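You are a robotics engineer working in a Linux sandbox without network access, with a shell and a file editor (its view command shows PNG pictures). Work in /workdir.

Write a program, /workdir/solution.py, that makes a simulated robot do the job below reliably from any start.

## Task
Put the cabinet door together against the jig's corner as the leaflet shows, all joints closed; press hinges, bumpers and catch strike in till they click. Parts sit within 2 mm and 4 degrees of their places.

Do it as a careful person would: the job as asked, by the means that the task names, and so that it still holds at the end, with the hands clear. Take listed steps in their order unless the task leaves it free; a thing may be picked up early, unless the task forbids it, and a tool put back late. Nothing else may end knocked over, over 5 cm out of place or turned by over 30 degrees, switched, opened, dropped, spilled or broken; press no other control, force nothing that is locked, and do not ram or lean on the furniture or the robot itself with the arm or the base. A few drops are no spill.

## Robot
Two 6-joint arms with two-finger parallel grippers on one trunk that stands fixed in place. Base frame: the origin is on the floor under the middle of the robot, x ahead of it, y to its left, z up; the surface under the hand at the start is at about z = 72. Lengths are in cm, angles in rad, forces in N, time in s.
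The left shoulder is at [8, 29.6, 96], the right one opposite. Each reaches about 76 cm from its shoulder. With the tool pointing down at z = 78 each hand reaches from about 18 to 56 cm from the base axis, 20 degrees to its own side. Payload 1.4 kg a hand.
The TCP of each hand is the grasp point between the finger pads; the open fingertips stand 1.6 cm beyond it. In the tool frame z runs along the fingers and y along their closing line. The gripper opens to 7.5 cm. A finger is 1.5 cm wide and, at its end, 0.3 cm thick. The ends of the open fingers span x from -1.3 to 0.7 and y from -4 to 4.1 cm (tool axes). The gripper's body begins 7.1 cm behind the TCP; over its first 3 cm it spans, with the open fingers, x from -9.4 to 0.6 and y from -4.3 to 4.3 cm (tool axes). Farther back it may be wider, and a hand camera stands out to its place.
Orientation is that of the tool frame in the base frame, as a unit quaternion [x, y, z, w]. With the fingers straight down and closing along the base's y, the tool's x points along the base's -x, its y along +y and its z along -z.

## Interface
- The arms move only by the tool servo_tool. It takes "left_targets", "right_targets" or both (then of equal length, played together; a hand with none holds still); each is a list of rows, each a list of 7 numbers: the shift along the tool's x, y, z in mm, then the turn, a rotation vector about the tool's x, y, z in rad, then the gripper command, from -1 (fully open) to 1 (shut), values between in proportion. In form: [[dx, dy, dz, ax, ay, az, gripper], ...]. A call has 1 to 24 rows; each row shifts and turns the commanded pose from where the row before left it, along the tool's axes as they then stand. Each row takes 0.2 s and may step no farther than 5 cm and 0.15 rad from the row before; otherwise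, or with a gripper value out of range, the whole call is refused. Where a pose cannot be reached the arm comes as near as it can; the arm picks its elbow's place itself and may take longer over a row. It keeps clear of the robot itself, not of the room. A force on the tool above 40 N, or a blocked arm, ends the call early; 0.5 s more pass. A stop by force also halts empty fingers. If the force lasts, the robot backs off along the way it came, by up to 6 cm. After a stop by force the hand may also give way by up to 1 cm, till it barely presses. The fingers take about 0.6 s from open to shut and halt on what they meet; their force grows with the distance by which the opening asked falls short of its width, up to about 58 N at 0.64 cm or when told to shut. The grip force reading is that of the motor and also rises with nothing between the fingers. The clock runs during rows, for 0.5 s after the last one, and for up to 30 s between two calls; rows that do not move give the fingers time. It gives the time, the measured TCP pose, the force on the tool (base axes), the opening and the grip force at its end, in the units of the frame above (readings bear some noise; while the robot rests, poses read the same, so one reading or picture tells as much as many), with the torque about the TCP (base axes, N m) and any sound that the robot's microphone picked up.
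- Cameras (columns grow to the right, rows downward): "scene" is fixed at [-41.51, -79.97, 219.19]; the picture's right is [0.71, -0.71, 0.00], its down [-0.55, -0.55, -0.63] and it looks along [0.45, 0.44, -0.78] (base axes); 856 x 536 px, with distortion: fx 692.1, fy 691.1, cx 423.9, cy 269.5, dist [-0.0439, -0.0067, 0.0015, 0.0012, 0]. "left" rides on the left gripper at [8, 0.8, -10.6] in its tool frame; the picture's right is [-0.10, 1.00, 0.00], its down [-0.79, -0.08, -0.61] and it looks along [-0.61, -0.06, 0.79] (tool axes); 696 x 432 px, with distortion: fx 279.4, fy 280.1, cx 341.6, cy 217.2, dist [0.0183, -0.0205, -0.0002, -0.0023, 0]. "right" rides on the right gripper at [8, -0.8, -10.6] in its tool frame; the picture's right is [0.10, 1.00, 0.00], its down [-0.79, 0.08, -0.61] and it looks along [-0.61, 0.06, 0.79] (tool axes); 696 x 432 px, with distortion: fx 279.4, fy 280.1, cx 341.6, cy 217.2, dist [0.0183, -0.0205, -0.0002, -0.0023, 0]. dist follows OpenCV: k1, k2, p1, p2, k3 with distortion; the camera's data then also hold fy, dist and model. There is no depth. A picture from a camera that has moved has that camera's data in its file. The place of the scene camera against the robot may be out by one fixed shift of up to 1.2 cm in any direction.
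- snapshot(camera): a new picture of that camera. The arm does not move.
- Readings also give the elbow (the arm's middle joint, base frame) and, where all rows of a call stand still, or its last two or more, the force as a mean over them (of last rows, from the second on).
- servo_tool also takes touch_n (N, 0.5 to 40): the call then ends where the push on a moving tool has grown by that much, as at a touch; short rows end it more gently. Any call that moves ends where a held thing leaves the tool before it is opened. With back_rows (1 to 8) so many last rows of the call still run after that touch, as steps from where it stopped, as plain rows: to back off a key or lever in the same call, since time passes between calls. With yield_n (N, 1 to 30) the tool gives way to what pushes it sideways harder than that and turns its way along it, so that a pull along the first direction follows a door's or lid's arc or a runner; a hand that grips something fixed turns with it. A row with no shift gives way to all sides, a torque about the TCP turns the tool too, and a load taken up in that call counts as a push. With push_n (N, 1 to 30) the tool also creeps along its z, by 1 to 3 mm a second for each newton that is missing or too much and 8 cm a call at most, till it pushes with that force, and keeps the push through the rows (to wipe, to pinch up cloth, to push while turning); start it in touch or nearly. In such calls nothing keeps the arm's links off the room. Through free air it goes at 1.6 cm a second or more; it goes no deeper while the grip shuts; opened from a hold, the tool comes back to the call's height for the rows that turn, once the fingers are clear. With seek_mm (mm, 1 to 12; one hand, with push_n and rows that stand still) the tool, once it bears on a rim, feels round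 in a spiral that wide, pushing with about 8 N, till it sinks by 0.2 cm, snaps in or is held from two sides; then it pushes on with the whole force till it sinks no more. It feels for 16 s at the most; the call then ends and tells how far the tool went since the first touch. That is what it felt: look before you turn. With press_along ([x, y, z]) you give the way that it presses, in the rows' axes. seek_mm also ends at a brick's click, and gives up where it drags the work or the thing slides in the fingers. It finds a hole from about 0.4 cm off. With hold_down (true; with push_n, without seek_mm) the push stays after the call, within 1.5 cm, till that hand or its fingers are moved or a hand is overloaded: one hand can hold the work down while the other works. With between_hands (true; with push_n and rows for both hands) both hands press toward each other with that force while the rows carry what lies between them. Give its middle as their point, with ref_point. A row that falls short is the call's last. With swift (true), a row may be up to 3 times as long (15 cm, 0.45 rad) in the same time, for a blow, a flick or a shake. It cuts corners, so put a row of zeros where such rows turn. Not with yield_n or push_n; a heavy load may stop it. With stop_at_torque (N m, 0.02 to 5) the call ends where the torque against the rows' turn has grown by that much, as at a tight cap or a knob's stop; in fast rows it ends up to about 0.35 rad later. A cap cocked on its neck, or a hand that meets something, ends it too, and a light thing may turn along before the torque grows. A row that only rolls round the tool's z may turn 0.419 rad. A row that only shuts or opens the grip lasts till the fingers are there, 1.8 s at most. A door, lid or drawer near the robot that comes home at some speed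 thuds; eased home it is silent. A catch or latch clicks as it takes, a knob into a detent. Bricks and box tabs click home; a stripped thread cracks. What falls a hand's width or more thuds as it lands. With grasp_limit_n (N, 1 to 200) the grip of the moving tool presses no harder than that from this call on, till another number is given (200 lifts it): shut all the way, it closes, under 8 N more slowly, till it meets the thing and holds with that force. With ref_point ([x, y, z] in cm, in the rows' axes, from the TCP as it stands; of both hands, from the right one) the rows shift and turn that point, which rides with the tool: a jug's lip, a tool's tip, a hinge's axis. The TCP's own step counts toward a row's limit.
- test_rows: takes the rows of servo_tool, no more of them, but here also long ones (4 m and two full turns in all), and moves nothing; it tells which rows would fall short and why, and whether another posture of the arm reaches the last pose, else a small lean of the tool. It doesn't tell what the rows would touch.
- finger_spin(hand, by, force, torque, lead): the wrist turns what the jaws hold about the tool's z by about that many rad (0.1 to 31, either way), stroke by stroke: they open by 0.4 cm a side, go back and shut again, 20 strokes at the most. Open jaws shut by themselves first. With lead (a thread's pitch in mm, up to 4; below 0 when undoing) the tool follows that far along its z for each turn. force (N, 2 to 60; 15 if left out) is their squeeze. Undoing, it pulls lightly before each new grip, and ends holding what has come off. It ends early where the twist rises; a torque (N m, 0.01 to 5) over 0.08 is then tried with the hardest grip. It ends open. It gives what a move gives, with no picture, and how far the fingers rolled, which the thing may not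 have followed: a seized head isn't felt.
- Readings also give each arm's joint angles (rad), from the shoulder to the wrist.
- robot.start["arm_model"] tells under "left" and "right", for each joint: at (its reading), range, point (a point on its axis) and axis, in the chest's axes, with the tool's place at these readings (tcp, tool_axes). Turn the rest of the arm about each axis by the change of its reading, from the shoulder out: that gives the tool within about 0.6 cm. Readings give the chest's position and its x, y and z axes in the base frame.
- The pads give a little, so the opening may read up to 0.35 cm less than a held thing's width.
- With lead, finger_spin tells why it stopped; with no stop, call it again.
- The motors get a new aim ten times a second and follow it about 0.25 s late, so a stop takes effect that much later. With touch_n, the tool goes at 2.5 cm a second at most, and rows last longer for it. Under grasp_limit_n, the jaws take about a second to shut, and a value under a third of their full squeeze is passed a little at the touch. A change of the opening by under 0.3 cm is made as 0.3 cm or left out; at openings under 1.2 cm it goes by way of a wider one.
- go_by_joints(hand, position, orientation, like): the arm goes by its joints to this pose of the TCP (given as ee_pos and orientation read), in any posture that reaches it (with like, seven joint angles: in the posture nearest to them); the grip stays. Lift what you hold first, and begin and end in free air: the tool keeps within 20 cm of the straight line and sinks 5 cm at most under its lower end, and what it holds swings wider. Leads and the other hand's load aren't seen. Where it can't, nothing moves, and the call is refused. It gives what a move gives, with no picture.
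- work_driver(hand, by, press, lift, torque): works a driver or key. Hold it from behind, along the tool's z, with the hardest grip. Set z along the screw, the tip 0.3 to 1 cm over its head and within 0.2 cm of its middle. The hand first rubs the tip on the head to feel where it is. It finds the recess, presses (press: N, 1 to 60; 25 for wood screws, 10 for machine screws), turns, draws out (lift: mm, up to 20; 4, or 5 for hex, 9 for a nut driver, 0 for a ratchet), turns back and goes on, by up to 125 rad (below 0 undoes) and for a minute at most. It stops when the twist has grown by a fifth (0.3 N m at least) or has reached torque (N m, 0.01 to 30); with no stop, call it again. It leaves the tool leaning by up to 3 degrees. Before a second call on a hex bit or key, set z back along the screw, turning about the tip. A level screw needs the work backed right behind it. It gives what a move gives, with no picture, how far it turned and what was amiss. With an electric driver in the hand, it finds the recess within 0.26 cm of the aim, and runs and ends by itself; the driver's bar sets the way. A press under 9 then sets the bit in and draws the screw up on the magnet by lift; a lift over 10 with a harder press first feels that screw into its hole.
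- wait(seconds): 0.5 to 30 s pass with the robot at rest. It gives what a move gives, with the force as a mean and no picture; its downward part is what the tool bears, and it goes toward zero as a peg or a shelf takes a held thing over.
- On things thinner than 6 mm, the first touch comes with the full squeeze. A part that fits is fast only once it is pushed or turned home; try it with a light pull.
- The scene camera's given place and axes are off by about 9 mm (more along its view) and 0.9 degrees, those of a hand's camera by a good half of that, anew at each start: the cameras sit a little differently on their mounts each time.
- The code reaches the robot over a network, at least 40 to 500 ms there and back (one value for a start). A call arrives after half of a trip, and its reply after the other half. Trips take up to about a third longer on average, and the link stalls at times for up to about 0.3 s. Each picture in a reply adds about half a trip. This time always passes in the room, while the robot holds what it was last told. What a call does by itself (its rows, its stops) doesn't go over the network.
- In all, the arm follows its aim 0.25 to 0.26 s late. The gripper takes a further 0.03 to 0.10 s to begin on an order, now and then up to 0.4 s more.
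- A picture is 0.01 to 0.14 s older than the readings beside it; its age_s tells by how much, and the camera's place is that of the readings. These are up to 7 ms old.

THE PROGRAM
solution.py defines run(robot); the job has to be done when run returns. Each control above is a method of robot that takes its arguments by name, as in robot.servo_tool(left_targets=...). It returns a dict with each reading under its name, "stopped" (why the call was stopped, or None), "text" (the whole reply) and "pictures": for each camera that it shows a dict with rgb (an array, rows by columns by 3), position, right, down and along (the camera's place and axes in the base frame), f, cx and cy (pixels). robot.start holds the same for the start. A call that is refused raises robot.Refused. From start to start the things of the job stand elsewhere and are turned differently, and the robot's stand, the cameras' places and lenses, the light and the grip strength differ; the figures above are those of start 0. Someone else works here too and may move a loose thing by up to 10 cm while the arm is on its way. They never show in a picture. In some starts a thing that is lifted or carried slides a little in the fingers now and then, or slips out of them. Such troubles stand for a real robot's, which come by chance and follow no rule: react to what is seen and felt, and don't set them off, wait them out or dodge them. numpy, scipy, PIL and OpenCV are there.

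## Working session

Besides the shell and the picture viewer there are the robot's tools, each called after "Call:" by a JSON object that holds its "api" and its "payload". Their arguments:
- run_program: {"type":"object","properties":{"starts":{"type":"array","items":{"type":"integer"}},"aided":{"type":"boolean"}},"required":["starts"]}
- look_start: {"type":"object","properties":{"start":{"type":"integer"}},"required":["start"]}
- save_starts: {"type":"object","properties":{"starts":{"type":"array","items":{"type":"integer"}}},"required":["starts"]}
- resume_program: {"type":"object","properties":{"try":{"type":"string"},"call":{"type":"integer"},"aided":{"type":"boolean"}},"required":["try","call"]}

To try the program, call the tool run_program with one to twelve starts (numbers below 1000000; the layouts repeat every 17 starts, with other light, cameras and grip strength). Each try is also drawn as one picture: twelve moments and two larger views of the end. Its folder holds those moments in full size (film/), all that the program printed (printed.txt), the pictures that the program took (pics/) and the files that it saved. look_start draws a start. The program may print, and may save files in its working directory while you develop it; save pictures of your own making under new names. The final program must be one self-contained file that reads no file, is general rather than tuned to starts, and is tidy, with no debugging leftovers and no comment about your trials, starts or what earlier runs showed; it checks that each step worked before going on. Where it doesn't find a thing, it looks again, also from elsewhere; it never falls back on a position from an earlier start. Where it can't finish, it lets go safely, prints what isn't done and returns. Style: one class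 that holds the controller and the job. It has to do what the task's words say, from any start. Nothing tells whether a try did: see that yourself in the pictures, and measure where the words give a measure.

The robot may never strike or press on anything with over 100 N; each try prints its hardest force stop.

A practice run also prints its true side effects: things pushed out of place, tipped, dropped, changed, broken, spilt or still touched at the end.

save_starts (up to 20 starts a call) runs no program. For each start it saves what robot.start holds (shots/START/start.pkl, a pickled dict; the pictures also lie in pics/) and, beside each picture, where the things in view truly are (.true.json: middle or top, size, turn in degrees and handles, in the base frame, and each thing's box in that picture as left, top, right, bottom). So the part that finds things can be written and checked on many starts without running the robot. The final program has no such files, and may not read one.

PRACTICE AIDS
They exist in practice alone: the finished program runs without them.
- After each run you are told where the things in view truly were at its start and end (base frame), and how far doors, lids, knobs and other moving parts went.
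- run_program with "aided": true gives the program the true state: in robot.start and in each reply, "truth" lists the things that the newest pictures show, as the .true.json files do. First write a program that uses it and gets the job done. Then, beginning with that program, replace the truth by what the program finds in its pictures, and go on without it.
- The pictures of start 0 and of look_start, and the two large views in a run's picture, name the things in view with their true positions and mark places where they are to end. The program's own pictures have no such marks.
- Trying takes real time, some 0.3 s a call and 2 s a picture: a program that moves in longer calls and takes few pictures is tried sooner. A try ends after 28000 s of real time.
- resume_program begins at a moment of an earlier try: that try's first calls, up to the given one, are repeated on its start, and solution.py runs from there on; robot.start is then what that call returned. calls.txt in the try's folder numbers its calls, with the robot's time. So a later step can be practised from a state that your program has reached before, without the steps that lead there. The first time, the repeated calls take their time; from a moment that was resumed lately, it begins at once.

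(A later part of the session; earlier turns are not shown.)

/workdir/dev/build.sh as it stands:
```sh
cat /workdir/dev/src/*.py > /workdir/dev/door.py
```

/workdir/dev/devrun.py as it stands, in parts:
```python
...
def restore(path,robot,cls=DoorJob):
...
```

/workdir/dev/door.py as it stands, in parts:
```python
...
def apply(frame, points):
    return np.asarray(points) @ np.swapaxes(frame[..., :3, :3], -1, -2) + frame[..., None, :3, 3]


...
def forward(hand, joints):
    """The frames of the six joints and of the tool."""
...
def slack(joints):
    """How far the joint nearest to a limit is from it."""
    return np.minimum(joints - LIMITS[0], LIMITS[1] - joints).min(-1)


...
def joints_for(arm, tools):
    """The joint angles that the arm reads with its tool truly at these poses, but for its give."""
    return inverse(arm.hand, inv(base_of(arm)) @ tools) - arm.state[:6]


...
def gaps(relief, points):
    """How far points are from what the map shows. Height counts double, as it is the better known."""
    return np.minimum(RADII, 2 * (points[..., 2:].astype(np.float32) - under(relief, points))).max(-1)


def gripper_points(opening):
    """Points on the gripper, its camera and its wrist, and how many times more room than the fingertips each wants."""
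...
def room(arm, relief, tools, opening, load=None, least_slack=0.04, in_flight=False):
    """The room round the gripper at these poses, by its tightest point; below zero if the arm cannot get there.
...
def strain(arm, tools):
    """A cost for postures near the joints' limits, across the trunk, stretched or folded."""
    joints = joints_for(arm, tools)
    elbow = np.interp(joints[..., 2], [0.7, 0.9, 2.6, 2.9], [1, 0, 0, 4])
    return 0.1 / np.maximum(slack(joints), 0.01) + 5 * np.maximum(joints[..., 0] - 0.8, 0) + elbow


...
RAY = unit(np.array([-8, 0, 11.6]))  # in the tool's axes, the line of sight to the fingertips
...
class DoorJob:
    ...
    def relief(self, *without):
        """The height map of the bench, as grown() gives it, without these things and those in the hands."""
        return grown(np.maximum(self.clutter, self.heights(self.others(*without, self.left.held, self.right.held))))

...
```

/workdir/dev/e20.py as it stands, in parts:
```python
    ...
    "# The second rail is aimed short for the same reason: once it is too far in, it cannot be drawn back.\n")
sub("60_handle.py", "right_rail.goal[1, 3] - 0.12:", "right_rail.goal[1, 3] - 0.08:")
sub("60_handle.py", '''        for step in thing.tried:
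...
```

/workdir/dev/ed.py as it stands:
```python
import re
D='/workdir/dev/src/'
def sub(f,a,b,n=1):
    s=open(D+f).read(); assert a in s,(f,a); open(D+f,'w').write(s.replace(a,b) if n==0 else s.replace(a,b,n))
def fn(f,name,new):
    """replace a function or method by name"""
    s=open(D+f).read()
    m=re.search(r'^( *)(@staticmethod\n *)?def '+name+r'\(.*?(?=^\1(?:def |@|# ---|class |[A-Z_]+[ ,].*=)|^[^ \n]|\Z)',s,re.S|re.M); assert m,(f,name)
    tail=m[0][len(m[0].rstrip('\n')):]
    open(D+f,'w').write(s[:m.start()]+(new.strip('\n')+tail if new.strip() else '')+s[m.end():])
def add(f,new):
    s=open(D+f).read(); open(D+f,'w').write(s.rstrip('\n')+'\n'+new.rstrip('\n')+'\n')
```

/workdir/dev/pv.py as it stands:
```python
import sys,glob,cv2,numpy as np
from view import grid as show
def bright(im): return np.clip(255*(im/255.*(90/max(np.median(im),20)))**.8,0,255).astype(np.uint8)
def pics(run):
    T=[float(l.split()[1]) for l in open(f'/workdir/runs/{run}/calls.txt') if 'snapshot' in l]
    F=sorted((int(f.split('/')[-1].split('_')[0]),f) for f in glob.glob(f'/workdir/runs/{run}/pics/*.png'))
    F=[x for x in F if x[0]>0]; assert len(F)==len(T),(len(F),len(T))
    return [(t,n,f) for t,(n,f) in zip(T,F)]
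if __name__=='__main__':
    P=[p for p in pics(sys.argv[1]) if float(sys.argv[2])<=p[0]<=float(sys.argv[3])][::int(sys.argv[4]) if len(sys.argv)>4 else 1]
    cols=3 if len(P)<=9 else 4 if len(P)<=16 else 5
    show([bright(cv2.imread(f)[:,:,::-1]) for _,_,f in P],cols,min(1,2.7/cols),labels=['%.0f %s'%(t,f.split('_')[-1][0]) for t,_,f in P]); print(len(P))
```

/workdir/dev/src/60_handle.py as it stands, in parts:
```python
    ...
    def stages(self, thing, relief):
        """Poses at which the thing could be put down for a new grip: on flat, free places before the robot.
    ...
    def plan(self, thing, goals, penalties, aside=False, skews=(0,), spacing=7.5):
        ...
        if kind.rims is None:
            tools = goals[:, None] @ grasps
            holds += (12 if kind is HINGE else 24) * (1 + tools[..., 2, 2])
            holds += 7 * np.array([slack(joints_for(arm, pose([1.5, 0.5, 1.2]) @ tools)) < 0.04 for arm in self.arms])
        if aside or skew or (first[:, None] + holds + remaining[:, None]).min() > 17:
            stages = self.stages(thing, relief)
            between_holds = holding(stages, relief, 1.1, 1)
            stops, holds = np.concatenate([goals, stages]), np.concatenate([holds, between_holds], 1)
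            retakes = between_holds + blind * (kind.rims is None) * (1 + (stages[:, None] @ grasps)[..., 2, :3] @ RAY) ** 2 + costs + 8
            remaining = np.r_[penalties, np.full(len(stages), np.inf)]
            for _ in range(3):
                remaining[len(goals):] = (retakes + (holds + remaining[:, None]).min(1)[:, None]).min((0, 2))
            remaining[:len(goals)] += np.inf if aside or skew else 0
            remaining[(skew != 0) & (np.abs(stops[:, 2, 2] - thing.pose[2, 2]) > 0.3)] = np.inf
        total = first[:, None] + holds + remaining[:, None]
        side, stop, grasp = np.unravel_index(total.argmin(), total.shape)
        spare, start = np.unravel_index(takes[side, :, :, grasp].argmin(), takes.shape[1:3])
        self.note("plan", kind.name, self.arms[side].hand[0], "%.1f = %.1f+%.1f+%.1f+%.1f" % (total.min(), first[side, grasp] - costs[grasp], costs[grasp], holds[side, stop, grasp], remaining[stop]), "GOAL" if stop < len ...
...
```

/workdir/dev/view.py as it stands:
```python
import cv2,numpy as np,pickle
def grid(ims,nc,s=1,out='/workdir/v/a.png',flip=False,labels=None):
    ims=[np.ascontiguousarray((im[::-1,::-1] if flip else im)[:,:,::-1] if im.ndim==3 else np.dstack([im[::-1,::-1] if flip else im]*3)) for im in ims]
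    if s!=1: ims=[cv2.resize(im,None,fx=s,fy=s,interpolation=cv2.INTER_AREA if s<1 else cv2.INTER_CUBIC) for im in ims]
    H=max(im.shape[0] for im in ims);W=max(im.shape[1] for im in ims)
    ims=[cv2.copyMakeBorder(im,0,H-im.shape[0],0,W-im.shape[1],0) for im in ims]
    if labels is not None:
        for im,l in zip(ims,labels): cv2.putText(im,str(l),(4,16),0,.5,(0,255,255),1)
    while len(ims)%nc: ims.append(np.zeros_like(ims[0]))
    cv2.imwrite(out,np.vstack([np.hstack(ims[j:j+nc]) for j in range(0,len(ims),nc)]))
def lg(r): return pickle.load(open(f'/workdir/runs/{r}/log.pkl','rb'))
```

```bash
cd /workdir/dev; cat /tmp/p9.txt | cut -c1-200; sh build.sh; cat > e21.py <<'EOF'
from ed import sub, fn
sub("60_handle.py", '''            retakes = between_holds + blind * (kind.rims is None) * (1 + (stages[:, None] @ grasps)[..., 2, :3] @ RAY) ** 2 + costs + 8
''', '''            tools = stages[:, None] @ grasps
            retakes = between_holds + blind * (kind.rims is None) * (1 + tools[..., 2, :3] @ RAY) ** 2 + costs + 8
            for arm, retake in zip(self.arms, retakes):  # what is let go may end a little off, beyond the reach of a joint at its limit
                possible = np.isfinite(retake)
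                retake[possible] += 60 * np.maximum(0.15 - slack(joints_for(arm, tools[possible])), 0)
''')
EOF
timeout 300 python3 p6.py 9 > /tmp/p9a.txt 2>&1 & sleep 3; python3 e21.py; sh build.sh; timeout 300 python3 p6.py 9 > /tmp/p9b.txt 2>&1; wait; grep -h -E 'plan|cpu|FAIL|DRAG' /tmp/p9a.txt | cut -c1-220; echo; grep -h -E 'plan|cpu|FAIL|DRAG' /tmp/p9b.txt | cut -c1-220
```

```text
layout 9 (51.4, 28.8) real
     static 28 N q3 1.42
     static 29 N q3 1.58
     static 25 N q3 1.00
     static 25 N q3 1.20
     static 24 N q3 1.11
     static 52 N q3 2.53
     static 30 N q3 1.74
cpu 100 calls 694 t 1564
  [0] plan hinge stile l 2.9 = 1.1+0.7+1.1+0.0 GOAL [ -7.5 -15.4   1.6] 1.0 z [ 0.  0. -1.] [-0. -0. -1.] cam -0.0 -0.0 w 5.5 1.9 
  [123] plan rail l 3.9 = 1.1+0.7+2.1+0.0 GOAL [-13.3  -3.5   1. ] 1.0 z [ 0. -0. -1.] [ 0.  0. -1.] cam -0.0 -0.0 w 5.0 1.9 
  [123] plan rail l 5.5 = 1.4+1.7+2.3+0.0 GOAL [-13.3  -3.5   1. ] 1.0 z [ 0.49  0.1  -0.87] [ 0.5   0.   -0.87] cam -0.5 -0.5 w 5.0 1.9 
  [123] plan rail l 3.9 = 1.1+0.7+2.1+0.0 GOAL [-13.3  -3.5   1. ] 1.0 z [ 0. -0. -1.] [ 0.  0. -1.] cam -0.0 -0.0 w 5.0 1.9 
  [222] plan plank r 5.1 = 1.2+2.2+1.7+0.0 GOAL [ -9.  -16.6   0.9] 1.0 z [ 0.38 -0.01 -0.93] [ 0.    0.38 -0.92] cam -0.4 -0.4 w 4.4 1.9 
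  [222] plan plank l 8.8 = 1.6+6.1+1.1+0.0 GOAL [ -9.  -16.6   0.9] 1.0 z [-0.01  0.   -1.  ] [-0. -0. -1.] cam 0.0 -0.0 w 4.4 1.9 
  [222] plan plank r 5.1 = 1.1+2.2+1.7+0.0 GOAL [ -9.  -16.6   0.9] 1.0 z [ 0.37  0.03 -0.93] [ 0.    0.38 -0.92] cam -0.4 -0.4 w 4.4 1.9 
  [222] plan plank r 5.1 = 1.1+2.2+1.7+0.0 GOAL [ -9.  -16.6   0.9] 1.0 z [ 0.37  0.03 -0.93] [ 0.    0.38 -0.92] cam -0.4 -0.4 w 4.4 1.9 
  [332] plan plank r 4.9 = 1.1+1.8+2.0+0.0 GOAL [-13.  -16.6   0.9] 1.0 z [ 0.25 -0.   -0.97] [ 0.    0.26 -0.97] cam -0.3 -0.3 w 4.4 1.9 
  [332] plan plank l 8.8 = 1.6+6.1+1.1+0.0 GOAL [-13.  -16.6   0.9] 1.0 z [-0.01  0.   -1.  ] [-0. -0. -1.] cam 0.0 -0.0 w 4.4 1.9 
  [332] plan plank l 8.8 = 1.6+6.1+1.1+0.0 GOAL [-13.  -16.6   0.9] 1.0 z [-0.01  0.   -1.  ] [-0. -0. -1.] cam 0.0 -0.0 w 4.4 1.9 
  [415] plan plank r 10.5 = 4.1+4.3+2.1+0.0 GOAL [-16.4 -16.9   0.9] 1.0 z [-0.14  0.02 -0.99] [-0.   -0.13 -0.99] cam 0.1 0.1 w 4.4 0.6 
  [539] plan rail l 15.7 = 1.2+1.8+1.2+11.4 stage [-4.  18.2  0.3] 1.0 z [ 0.6   0.13 -0.79] [ 0.3  -0.53 -0.79] cam -0.6 -0.6 w 5.0 2.8 
  [578] plan rail l 3.4 = 1.2+0.9+1.3+0.0 GOAL [-13.2 -27.2   1. ] 1.0 z [ 0.13 -0.22 -0.97] [-0.26  0.   -0.97] cam 0.3 0.3 w 5.0 2.8 
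  [711] plan catch stile l 3.8 = 1.1+1.6+1.1+0.0 GOAL [-21.8 -15.3   1. ] 1.0 z [ 0. -0. -1.] [-0. -0. -1.] cam -0.0 -0.0 w 5.5 1.9 
  [815] plan hinge r 31.6 = 1.9+1.4+1.3+27.1 stage [-14.  -55.4   1.3] -0.3 z [ 0.25  0.02 -0.97] [ 0.    0.26 -0.97] cam -0.3 -0.3 w 1.7 2.8 
  [815] plan hinge r 19.4 = 3.8+2.3+1.3+12.1 stage [-14.  -25.5   3.1] 1.0 z [ 0.57 -0.16 -0.81] [-0.46  0.8  -0.38] cam -0.6 0.9 w 1.7 2.8 
  [815] plan hinge r 19.4 = 3.8+2.3+1.3+12.1 stage [-14.  -25.5   3.1] 1.0 z [ 0.57 -0.16 -0.81] [-0.46  0.8  -0.38] cam -0.6 0.9 w 1.7 2.8 
  [856] plan hinge l 4.0 = 1.5+1.0+1.5+0.0 GOAL [-2.2 -6.   1.9] 1.0 z [ 0.07 -0.11 -0.99] [ 0.13  0.   -0.99] cam -0.1 -0.1 w 1.7 2.8 
  [910] plan hinge r 31.8 = 1.9+1.4+1.3+27.2 stage [-14.  -55.4   1.3] -0.3 z [ 0.25  0.02 -0.97] [ 0.    0.26 -0.97] cam -0.3 -0.3 w 1.7 2.8 
  [946] plan hinge r 19.2 = 2.4+1.8+2.8+12.3 stage [-14.  -25.5   3.1] 1.0 z [ 0.   -0.61 -0.79] [ 0.    0.92 -0.38] cam 0.6 -0.9 w 1.7 1.1 
  [982] plan hinge l 4.2 = 1.5+1.0+1.7+0.0 GOAL [ -2.2 -22.    1.9] 1.0 z [-0.   -0.13 -0.99] [ 0.13  0.   -0.99] cam -0.1 -0.1 w 1.7 2.8 
  [1041] plan catch strike r 18.8 = 8.0+1.3+9.6+0.0 GOAL [-21.2 -14.    2.3] 1.0 z [ 0.61  0.05 -0.79] [ 0.16  0.59 -0.79] cam -0.6 -0.6 w 1.8 1.9 
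  [1108] plan bumper l inf = inf+2.7+inf+0.0 GOAL [-21.2  -2.5   1.9] 1.0 z [ 0.5  -0.86  0.  ] [-0.  0.  1.] cam 0.0 0.0 w 1.4 0.6 
  [1108] plan bumper r 35.2 = 1.6+0.0+1.4+32.2 stage [-14.  -20.9   1.9] 0.0 z [-0.  0. -1.] [ 0. -0. -1.] cam -0.0 -0.0 w 1.4 1.9 
  [1152] plan bumper l 23.5 = 12.8+2.3+8.4+0.0 GOAL [-21.2  -2.5   2.3] 1.0 z [ 0.61 -0.35 -0.71] [-0.18 -0.68 -0.71] cam -0.7 0.7 w 1.4 1.1 
  [1219] plan bumper r 47.7 = 15.0+1.1+2.8+28.8 stage [ -6.5 -43.9   0.1] 0.0 z [ 0.53  0.47 -0.71] [ 0.    0.71 -0.71] cam -0.7 -0.7 w 1.4 0.9 SKEW -10
  [1278] plan bumper r 20.8 = 3.6+2.1+15.1+0.0 GOAL [-21.2 -25.5   2.3] 1.0 z [-0.   -0.61 -0.79] [-0.21  0.77 -0.61] cam 0.6 -0.8 w 1.4 0.6 
cpu 103 calls 694 t 1564

  [0] plan hinge stile l 2.9 = 1.1+0.7+1.1+0.0 GOAL [ -7.5 -15.4   1.6] 1.0 z [ 0.  0. -1.] [-0. -0. -1.] cam -0.0 -0.0 w 5.5 1.9 
  [123] plan rail l 3.9 = 1.1+0.7+2.1+0.0 GOAL [-13.3  -3.5   1. ] 1.0 z [ 0. -0. -1.] [ 0.  0. -1.] cam -0.0 -0.0 w 5.0 1.9 
  [123] plan rail l 5.5 = 1.4+1.7+2.3+0.0 GOAL [-13.3  -3.5   1. ] 1.0 z [ 0.49  0.1  -0.87] [ 0.5   0.   -0.87] cam -0.5 -0.5 w 5.0 1.9 
  [123] plan rail l 3.9 = 1.1+0.7+2.1+0.0 GOAL [-13.3  -3.5   1. ] 1.0 z [ 0. -0. -1.] [ 0.  0. -1.] cam -0.0 -0.0 w 5.0 1.9 
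  [222] plan plank r 5.1 = 1.2+2.2+1.7+0.0 GOAL [ -9.  -16.6   0.9] 1.0 z [ 0.38 -0.01 -0.93] [ 0.    0.38 -0.92] cam -0.4 -0.4 w 4.4 1.9 
  [222] plan plank l 8.8 = 1.6+6.1+1.1+0.0 GOAL [ -9.  -16.6   0.9] 1.0 z [-0.01  0.   -1.  ] [-0. -0. -1.] cam 0.0 -0.0 w 4.4 1.9 
  [222] plan plank r 5.1 = 1.1+2.2+1.7+0.0 GOAL [ -9.  -16.6   0.9] 1.0 z [ 0.37  0.03 -0.93] [ 0.    0.38 -0.92] cam -0.4 -0.4 w 4.4 1.9 
  [222] plan plank r 5.1 = 1.1+2.2+1.7+0.0 GOAL [ -9.  -16.6   0.9] 1.0 z [ 0.37  0.03 -0.93] [ 0.    0.38 -0.92] cam -0.4 -0.4 w 4.4 1.9 
  [332] plan plank r 4.9 = 1.1+1.8+2.0+0.0 GOAL [-13.  -16.6   0.9] 1.0 z [ 0.25 -0.   -0.97] [ 0.    0.26 -0.97] cam -0.3 -0.3 w 4.4 1.9 
  [332] plan plank l 8.8 = 1.6+6.1+1.1+0.0 GOAL [-13.  -16.6   0.9] 1.0 z [-0.01  0.   -1.  ] [-0. -0. -1.] cam 0.0 -0.0 w 4.4 1.9 
  [332] plan plank l 8.8 = 1.6+6.1+1.1+0.0 GOAL [-13.  -16.6   0.9] 1.0 z [-0.01  0.   -1.  ] [-0. -0. -1.] cam 0.0 -0.0 w 4.4 1.9 
  [415] plan plank r 10.5 = 4.1+4.3+2.1+0.0 GOAL [-16.4 -16.9   0.9] 1.0 z [-0.14  0.02 -0.99] [-0.   -0.13 -0.99] cam 0.1 0.1 w 4.4 0.6 
  [539] plan rail l 15.7 = 1.2+1.8+1.2+11.4 stage [-4.  18.2  0.3] 1.0 z [ 0.6   0.13 -0.79] [ 0.3  -0.53 -0.79] cam -0.6 -0.6 w 5.0 2.8 
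  [578] plan rail l 3.4 = 1.2+0.9+1.3+0.0 GOAL [-13.2 -27.2   1. ] 1.0 z [ 0.13 -0.22 -0.97] [-0.26  0.   -0.97] cam 0.3 0.3 w 5.0 2.8 
  [711] plan catch stile l 3.8 = 1.1+1.6+1.1+0.0 GOAL [-21.8 -15.3   1. ] 1.0 z [ 0. -0. -1.] [-0. -0. -1.] cam -0.0 -0.0 w 5.5 1.9 
  [815] plan hinge r 31.6 = 1.9+1.4+1.3+27.1 stage [-14.  -55.4   1.3] -0.3 z [ 0.25  0.02 -0.97] [ 0.    0.26 -0.97] cam -0.3 -0.3 w 1.7 2.8 
  [815] plan hinge r 19.4 = 3.8+2.3+1.3+12.1 stage [-14.  -25.5   3.1] 1.0 z [ 0.57 -0.16 -0.81] [-0.46  0.8  -0.38] cam -0.6 0.9 w 1.7 2.8 
  [815] plan hinge r 19.4 = 3.8+2.3+1.3+12.1 stage [-14.  -25.5   3.1] 1.0 z [ 0.57 -0.16 -0.81] [-0.46  0.8  -0.38] cam -0.6 0.9 w 1.7 2.8 
  [856] plan hinge l 4.0 = 1.5+1.0+1.5+0.0 GOAL [-2.2 -6.   1.9] 1.0 z [ 0.07 -0.11 -0.99] [ 0.13  0.   -0.99] cam -0.1 -0.1 w 1.7 2.8 
  [910] plan hinge r 31.8 = 1.9+1.4+1.3+27.2 stage [-14.  -55.4   1.3] -0.3 z [ 0.25  0.02 -0.97] [ 0.    0.26 -0.97] cam -0.3 -0.3 w 1.7 2.8 
  [946] plan hinge r 19.2 = 2.4+1.8+2.8+12.3 stage [-14.  -25.5   3.1] 1.0 z [ 0.   -0.61 -0.79] [ 0.    0.92 -0.38] cam 0.6 -0.9 w 1.7 1.1 
  [982] plan hinge l 4.2 = 1.5+1.0+1.7+0.0 GOAL [ -2.2 -22.    1.9] 1.0 z [-0.   -0.13 -0.99] [ 0.13  0.   -0.99] cam -0.1 -0.1 w 1.7 2.8 
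  [1041] plan catch strike r 18.8 = 8.0+1.3+9.6+0.0 GOAL [-21.2 -14.    2.3] 1.0 z [ 0.61  0.05 -0.79] [ 0.16  0.59 -0.79] cam -0.6 -0.6 w 1.8 1.9 
  [1108] plan bumper l inf = inf+2.7+inf+0.0 GOAL [-21.2  -2.5   1.9] 1.0 z [ 0.5  -0.86  0.  ] [-0.  0.  1.] cam 0.0 0.0 w 1.4 0.6 
  [1108] plan bumper r 35.2 = 1.6+0.0+1.4+32.2 stage [-14.  -20.9   1.9] 0.0 z [-0.  0. -1.] [ 0. -0. -1.] cam -0.0 -0.0 w 1.4 1.9 
  [1152] plan bumper l 23.5 = 12.8+2.3+8.4+0.0 GOAL [-21.2  -2.5   2.3] 1.0 z [ 0.61 -0.35 -0.71] [-0.18 -0.68 -0.71] cam -0.7 0.7 w 1.4 1.1 
  [1219] plan bumper r 47.7 = 15.0+1.1+2.8+28.8 stage [ -6.5 -43.9   0.1] 0.0 z [ 0.53  0.47 -0.71] [ 0.    0.71 -0.71] cam -0.7 -0.7 w 1.4 0.9 SKEW -10
  [1278] plan bumper r 20.8 = 3.6+2.1+15.1+0.0 GOAL [-21.2 -25.5   2.3] 1.0 z [-0.   -0.61 -0.79] [-0.21  0.77 -0.61] cam 0.6 -0.8 w 1.4 0.6 
cpu 102 calls 694 t 1564
```

```bash
cd /workdir/runs; for s in 77 94 111 128 145; do for d in *_start$s; do echo "== $d"; grep -n -E 'plan bumper|ground|failed|Not done|The door|STOPPED|closed|stands' $d/printed.txt | awk '/plan bumper/{f=1} f' | cut -c1-210 | tail -22; done; done 2>/dev/null
```

```text
== 041_start77
300:[1536]  closed 1.73 [ 0.18 -0.06  0.07 -0.   -0.01  0.01]
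327:[1646]  closed 1.73 [ 0.16 -0.03  0.05 -0.   -0.    0.  ]
335:[1700]  closed 1.73 [ 0.08  0.12  0.09  0.   -0.   -0.01]
343:[1761]  closed 1.73 [-0.16  0.1  -0.17 -0.    0.   -0.  ]
362:[1848]  closed 1.66 [0.06 0.12 0.09 0.   0.   0.  ]
384:[1933] STOPPED stopped in row 4 (right hand): the force on the tool passed its limit at 46 N (the readings are from after the stop); the commanded pose is now the measured one
392:[1952] STOPPED stopped in row 4 (right hand): the force on the tool passed its limit at 44 N (the readings are from after the stop); the commanded pose is now the measured one
400:[1971] STOPPED stopped in row 4 (right hand): the force on the tool passed its limit at 41 N (the readings are from after the stop); the commanded pose is now the measured one
411:[2003] plan bumper l inf = inf+2.7+inf+0.0 GOAL [-21.4  -2.6   1.9] 1.0 z [-0.5   0.86  0.  ] [-0.  0.  1.] cam 0.0 0.0 w 1.4 0.6 
412:[2003] plan bumper r 35.1 = 1.6+0.0+1.3+32.2 stage [-14.  -20.9   1.9] 0.0 z [ 0. -0. -1.] [ 0. -0. -1.] cam -0.0 -0.0 w 1.4 1.9 
414:[2040]  ground -0.10579574818587512
416:[2051]  closed 1.26 [-0.02  0.07  0.1   0.   -0.   -0.  ]
422:[2076] plan bumper l 23.5 = 12.8+2.3+8.4+0.0 GOAL [-21.4  -2.6   2.3] 1.0 z [ 0.61 -0.35 -0.71] [-0.18 -0.68 -0.71] cam -0.7 0.7 w 1.4 1.1 
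424:[2112]  ground -0.07081798881674928
426:[2125]  closed 1.26 [ 0.11 -0.1   0.02 -0.   -0.   -0.  ]
447:[2203] plan bumper r 49.1 = 17.6+2.1+2.9+26.5 stage [ -6.5 -43.9   0.1] 0.0 z [ 0.62  0.09 -0.78] [ 0.31 -0.55 -0.78] cam -0.6 -0.6 w 1.4 1.9 SKEW -50
449:[2252]  ground -0.0803723682028501
451:[2274]  closed 1.84 [-0.01 -0.07 -0.01 -0.   -0.   -0.  ]
458:[2318] plan bumper r 19.3 = 2.1+2.1+15.1+0.0 GOAL [-21.3 -25.6   2.3] 1.0 z [-0.12  0.6  -0.79] [-0.2   0.77 -0.61] cam 0.6 -0.8 w 1.4 0.6 
460:[2350]  ground -0.14679772058627827
462:[2359]  closed 1.26 [ 0.17 -0.01  0.1  -0.   -0.01 -0.  ]
520:The door is together, and its hardware has clicked in.
== 045_start77
206:[987]  closed 4.93 [-0.04 -0.02  0.   -0.    0.    0.  ]
235:[1123]  closed 5.44 [ 0.16 -0.02  0.03  0.   -0.    0.01]
259:[1242]  closed 1.69 [-0.04  0.02  0.04  0.    0.    0.  ]
267:[1293]  closed 1.73 [-0.06  0.09 -0.13  0.    0.    0.  ]
295:[1404]  closed 1.73 [-0.01 -0.03 -0.01 -0.    0.    0.  ]
303:[1448]  closed 1.73 [-0.1  -0.07 -0.08 -0.    0.   -0.  ]
311:[1517]  closed 1.73 [-0.04  0.02 -0.08  0.    0.    0.  ]
333:[1611]  closed 1.62 [ 0.05 -0.01  0.1  -0.   -0.    0.  ]
365:[1763] plan bumper l inf = inf+2.7+inf+0.0 GOAL [-21.2  -2.4   1.9] 1.0 z [ 0.5  -0.87  0.  ] [-0.  0.  1.] cam 0.0 0.0 w 1.4 0.6 
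366:[1763] plan bumper r 35.2 = 1.6+0.0+1.3+32.2 stage [-14.  -20.9   1.9] 0.0 z [-0.  0. -1.] [ 0. -0. -1.] cam -0.0 -0.0 w 1.4 1.9 
368:[1786]  ground -0.07006210030048132
370:[1801]  closed 1.26 [-0.01 -0.04  0.03 -0.   -0.    0.  ]
376:[1828] plan bumper l 23.5 = 12.8+2.3+8.4+0.0 GOAL [-21.2  -2.4   2.3] 1.0 z [ 0.61 -0.35 -0.71] [-0.18 -0.68 -0.71] cam -0.7 0.7 w 1.4 1.1 
378:[1861]  ground -0.03794836240505273
380:[1877]  closed 1.26 [-0.02 -0.06 -0.01 -0.   -0.   -0.01]
401:[1949] plan bumper r 48.1 = 17.9+1.0+2.7+26.5 stage [ -6.5 -43.9   0.1] 0.0 z [ 0.62  0.08 -0.78] [ 0.31 -0.55 -0.78] cam -0.6 -0.6 w 1.4 1.9 SKEW -50
403:[1996]  ground -0.04322419515435638
405:[2007]  closed 1.91 [-0.05 -0.02 -0.08 -0.    0.01 -0.01]
412:[2043] plan bumper r 19.4 = 2.2+2.1+15.1+0.0 GOAL [-21.6 -25.6   2.3] 1.0 z [-0.31  0.53 -0.79] [-0.2   0.77 -0.61] cam 0.6 -0.8 w 1.4 0.6 
414:[2071]  ground -0.07361144996814173
416:[2085]  closed 1.26 [ 0.02  0.01 -0.02 -0.    0.01  0.  ]
474:The door is together, and its hardware has clicked in.
== *_start94
== *_start111
== *_start128
== 047_start145
559:[2251] STOPPED stopped in row 3 (left hand): the force on the tool passed its limit at 47 N (the readings are from after the stop); the commanded pose is now the measured one
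570:[2278] STOPPED stopped in row 3 (left hand): the force on the tool passed its limit at 44 N (the readings are from after the stop); the commanded pose is now the measured one
578:[2293] STOPPED stopped in row 3 (left hand): the force on the tool passed its limit at 46 N (the readings are from after the stop); the commanded pose is now the measured one
586:[2313] STOPPED stopped in row 3 (left hand): the force on the tool passed its limit at 44 N (the readings are from after the stop); the commanded pose is now the measured one
597:[2342] STOPPED stopped in row 3 (left hand): the force on the tool passed its limit at 47 N (the readings are from after the stop); the commanded pose is now the measured one
605:[2358] STOPPED stopped in row 3 (left hand): the force on the tool passed its limit at 46 N (the readings are from after the stop); the commanded pose is now the measured one
613:[2379] STOPPED stopped in row 3 (left hand): the force on the tool passed its limit at 45 N (the readings are from after the stop); the commanded pose is now the measured one
624:[2406] STOPPED stopped in row 3 (left hand): the force on the tool passed its limit at 46 N (the readings are from after the stop); the commanded pose is now the measured one
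632:[2424] STOPPED stopped in row 3 (left hand): the force on the tool passed its limit at 43 N (the readings are from after the stop); the commanded pose is now the measured one
640:[2440] STOPPED stopped in row 3 (left hand): the force on the tool passed its limit at 45 N (the readings are from after the stop); the commanded pose is now the measured one
651:[2469] STOPPED stopped in row 3 (left hand): the force on the tool passed its limit at 41 N (the readings are from after the stop); the commanded pose is now the measured one
659:[2491] STOPPED stopped in row 3 (left hand): the force on the tool passed its limit at 41 N (the readings are from after the stop); the commanded pose is now the measured one
667:[2507] STOPPED stopped in row 3 (left hand): the force on the tool passed its limit at 41 N (the readings are from after the stop); the commanded pose is now the measured one
678:[2537] STOPPED stopped in row 3 (left hand): the force on the tool passed its limit at 41 N (the readings are from after the stop); the commanded pose is now the measured one
686:[2560] STOPPED stopped in row 3 (left hand): the force on the tool passed its limit at 48 N (the readings are from after the stop); the commanded pose is now the measured one
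694:[2578] STOPPED stopped in row 3 (left hand): the force on the tool passed its limit at 42 N (the readings are from after the stop); the commanded pose is now the measured one
705:[2610] STOPPED stopped in row 3 (left hand): the force on the tool passed its limit at 44 N (the readings are from after the stop); the commanded pose is now the measured one
713:[2638] STOPPED stopped in row 3 (left hand): the force on the tool passed its limit at 44 N (the readings are from after the stop); the commanded pose is now the measured one
721:[2657] STOPPED stopped in row 3 (left hand): the force on the tool passed its limit at 44 N (the readings are from after the stop); the commanded pose is now the measured one
732:[2682] STOPPED stopped in row 3 (left hand): the force on the tool passed its limit at 44 N (the readings are from after the stop); the commanded pose is now the measured one
740:[2704] STOPPED stopped in row 3 (left hand): the force on the tool passed its limit at 44 N (the readings are from after the stop); the commanded pose is now the measured one
748:[2720] STOPPED stopped in row 3 (left hand): the force on the tool passed its limit at 44 N (the readings are from after the stop); the commanded pose is now the measured one
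```

```bash
cd /workdir/runs/049_start162; ls; awk '$2>1790 || $3>1790' calls.txt | head -5; head -3 calls.txt; grep -n -i -E 'stop|reach|heard|block' calls.txt | tail -40 | cut -c1-250
```

```text
calls.txt
film
film.png
pics
printed.txt
solution.py
1 4.2 s servo_tool
2 5.6 s servo_tool
3 6.9 s wait
4 7.2 s snapshot
5 8.7 s wait
1 4.2 s servo_tool
2 5.6 s servo_tool
3 6.9 s wait
```

```bash
cd /workdir/dev; ls ../runs/047_start145/*.pkl ../runs/045_start77/*.pkl; cat > q20.py <<'EOF'
from p2 import *
import door as D
for f in ('/workdir/runs/045_start77/ck_h4.pkl','/workdir/runs/047_start145/ck_h2.pkl','/workdir/runs/041_start77/ck_h4.pkl'):
    try: j=restore(f,None)
    except Exception as e: print(e); continue
    for s in (-1,1):
        z=np.array([0,s*0.61,-0.79]); x=np.array([0,s*0.79,0.61]); T=np.eye(4); T[:3,:3]=np.column_stack([x,np.cross(z,x),z]); T[:3,3]=[-6.5,-43.9-s*0.4,1.0]
        T[:3,:3]=Rotation.from_matrix(T[:3,:3]).as_matrix()
        a=j.right; q=joints_for(a,T); print(f[-22:],s,q.round(2),'slack %.2f'%slack(q),'room',room(a,j.relief(),T[None],2.0),'strain',strain(a,T[None]), 'reading',forward('right',q)[-1][:3,3].round(1))
        pts,w=gripper_points(2.0); P=apply(T,pts); g=gaps(j.relief(),P); k=np.argsort(g/w)[:4]; print('   ',pts[k].round(1).tolist(),P[k].round(1).tolist(),g[k])
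EOF
python3 q20.py; grep -n -A12 '^FINGER\b' src/10_robot.py | head -30
```

```text
../runs/045_start77/ck_b1.pkl
../runs/045_start77/ck_b2.pkl
../runs/045_start77/ck_b3.pkl
../runs/045_start77/ck_b4.pkl
../runs/045_start77/ck_b5.pkl
../runs/045_start77/ck_b6.pkl
../runs/045_start77/ck_b7.pkl
../runs/045_start77/ck_cal.pkl
../runs/045_start77/ck_clear.pkl
../runs/045_start77/ck_end.pkl
../runs/045_start77/ck_h1.pkl
../runs/045_start77/ck_h2.pkl
../runs/045_start77/ck_h3.pkl
../runs/045_start77/ck_h4.pkl
../runs/045_start77/ck_h5.pkl
../runs/045_start77/views.pkl
../runs/047_start145/ck_b1.pkl
../runs/047_start145/ck_b2.pkl
../runs/047_start145/ck_b3.pkl
../runs/047_start145/ck_b4.pkl
../runs/047_start145/ck_b5.pkl
../runs/047_start145/ck_b6.pkl
../runs/047_start145/ck_b7.pkl
../runs/047_start145/ck_cal.pkl
../runs/047_start145/ck_clear.pkl
../runs/047_start145/ck_crash.pkl
../runs/047_start145/ck_h1.pkl
../runs/047_start145/ck_h2.pkl
../runs/047_start145/ck_h3.pkl
../runs/047_start145/ck_h4.pkl
../runs/047_start145/ck_h5.pkl
../runs/047_start145/views.pkl
/045_start77/ck_h4.pkl -1 [ 0.65  1.38  0.85  1.32  2.08 -0.8 ] slack 0.19 room [-0.433] strain [0.775] reading [ 44.5 -14.5  73.2]
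    [[-0.9, 1.0, 1.6], [-0.9, 1.1, 1.6], [-0.9, -1.1, 1.6], [-0.9, -1.0, 1.6]] [[-7.5, -43.8, -0.8], [-7.6, -43.8, -0.8], [-5.4, -43.8, -0.8], [-5.5, -43.8, -0.8]] [-0.433 -0.433 -0.433 -0.433]
/045_start77/ck_h4.pkl 1 [0.02 0.94 1.81 0.36 0.91 1.61] slack 0.45 room [-0.433] strain [0.225] reading [ 44.7 -15.5  73.4]
    [[-0.9, 1.0, 1.6], [-0.9, 1.1, 1.6], [-0.9, -1.1, 1.6], [-0.9, -1.0, 1.6]] [[-5.5, -44.0, -0.8], [-5.4, -44.0, -0.8], [-7.6, -44.0, -0.8], [-7.5, -44.0, -0.8]] [-0.433 -0.433 -0.433 -0.433]
047_start145/ck_h2.pkl -1 [ 0.65  1.39  0.84  1.32  2.08 -0.79] slack 0.18 room [-0.433] strain [0.865] reading [ 44.5 -14.4  73.2]
    [[-0.9, 1.0, 1.6], [-0.9, 1.1, 1.6], [-0.9, -1.1, 1.6], [-0.9, -1.0, 1.6]] [[-7.5, -43.8, -0.8], [-7.6, -43.8, -0.8], [-5.4, -43.8, -0.8], [-5.5, -43.8, -0.8]] [-0.433 -0.433 -0.433 -0.433]
047_start145/ck_h2.pkl 1 [0.02 0.94 1.81 0.36 0.91 1.62] slack 0.44 room [-0.433] strain [0.227] reading [ 44.6 -15.4  73.5]
    [[-0.9, 1.0, 1.6], [-0.9, 1.1, 1.6], [-0.9, -1.1, 1.6], [-0.9, -1.0, 1.6]] [[-5.5, -44.0, -0.8], [-5.4, -44.0, -0.8], [-7.6, -44.0, -0.8], [-7.5, -44.0, -0.8]] [-0.433 -0.433 -0.433 -0.433]
/041_start77/ck_h4.pkl -1 [ 0.65  1.38  0.86  1.31  2.08 -0.8 ] slack 0.20 room [-0.433] strain [0.727] reading [ 44.5 -14.5  73.2]
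    [[-0.9, 1.0, 1.6], [-0.9, 1.1, 1.6], [-0.9, -1.1, 1.6], [-0.9, -1.0, 1.6]] [[-7.5, -43.8, -0.8], [-7.6, -43.8, -0.8], [-5.4, -43.8, -0.8], [-5.5, -43.8, -0.8]] [-0.433 -0.433 -0.433 -0.433]
/041_start77/ck_h4.pkl 1 [0.02 0.94 1.81 0.36 0.91 1.61] slack 0.45 room [-0.433] strain [0.223] reading [ 44.7 -15.6  73.4]
    [[-0.9, 1.0, 1.6], [-0.9, 1.1, 1.6], [-0.9, -1.1, 1.6], [-0.9, -1.0, 1.6]] [[-5.5, -44.0, -0.8], [-5.4, -44.0, -0.8], [-7.6, -44.0, -0.8], [-7.5, -44.0, -0.8]] [-0.433 -0.433 -0.433 -0.433]
19:FINGER = np.array([[1.6, -0.9, 0.27], [0.9, -1.2, 0.38], [-0.4, -2.3, 0.57], [-1.6, -3.4, 0.86], [-2.4, -4.2, 1.15],
20-                   [-6.0, -8.4, 2.5], [-7.1, -9.4, 2.6]])
21-# Straight edges of the fingers' outline as the left camera sees it: the finger's side and two points.
22-FINGER_EDGES = np.array([
23-    [-1, 0.609, -2.380, -5.216, 0.603, -0.888, -1.665], [-1, 0.575, -0.625, -0.594, 0.578, -0.273, 1.335],
24-    [-1, -1.188, 0.000, 0.785, -3.973, -0.163, -2.320], [-1, 0.421, -2.475, -6.256, -1.277, -2.474, -6.257],
25-    [1, 0.568, 0.874, -1.566, 0.570, 2.175, -4.661], [1, 0.547, 0.292, 1.336, 0.554, 0.602, -0.407],
26-    [1, -1.033, -0.007, 0.949, -3.364, 0.107, -1.641], [1, 0.387, 2.465, -5.747, 0.389, 2.466, -6.721],
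27-    [1, 0.153, 2.531, -6.939, -0.582, 2.537, -6.935], [1, 0.628, -1.481, -6.440, 0.611, -2.730, -6.430]])
28-
29-# Each joint truly stands off its reading by a constant, by its give under load and by its backlash.
30-JOINT_ERRORS = np.array([[0] * 6, [0, 5e-4, 7e-4, 8e-3, 11e-3, 9e-3], [24e-4, 5e-4, 5e-4, 10e-4, 15e-4, 5e-4]])
31-JOINT_ERROR_SPREAD = np.array([[1e-4, 0.007, 0.007, 0.035, 0.035, 0.035], [1e-4] * 3 + [1e-3] * 3, [4e-4] * 6])
```

```bash
cd /workdir/dev; python3 pv.py 049_start162 1780 2000 1; ls ../runs/049_start162/film
```

```text
13
00_0s.png
01_76s.png
02_163s.png
03_341s.png
04_523s.png
05_887s.png
06_1092s.png
07_1494s.png
08_1837s.png
09_2504s.png
10_2922s.png
11_3280s.png
```

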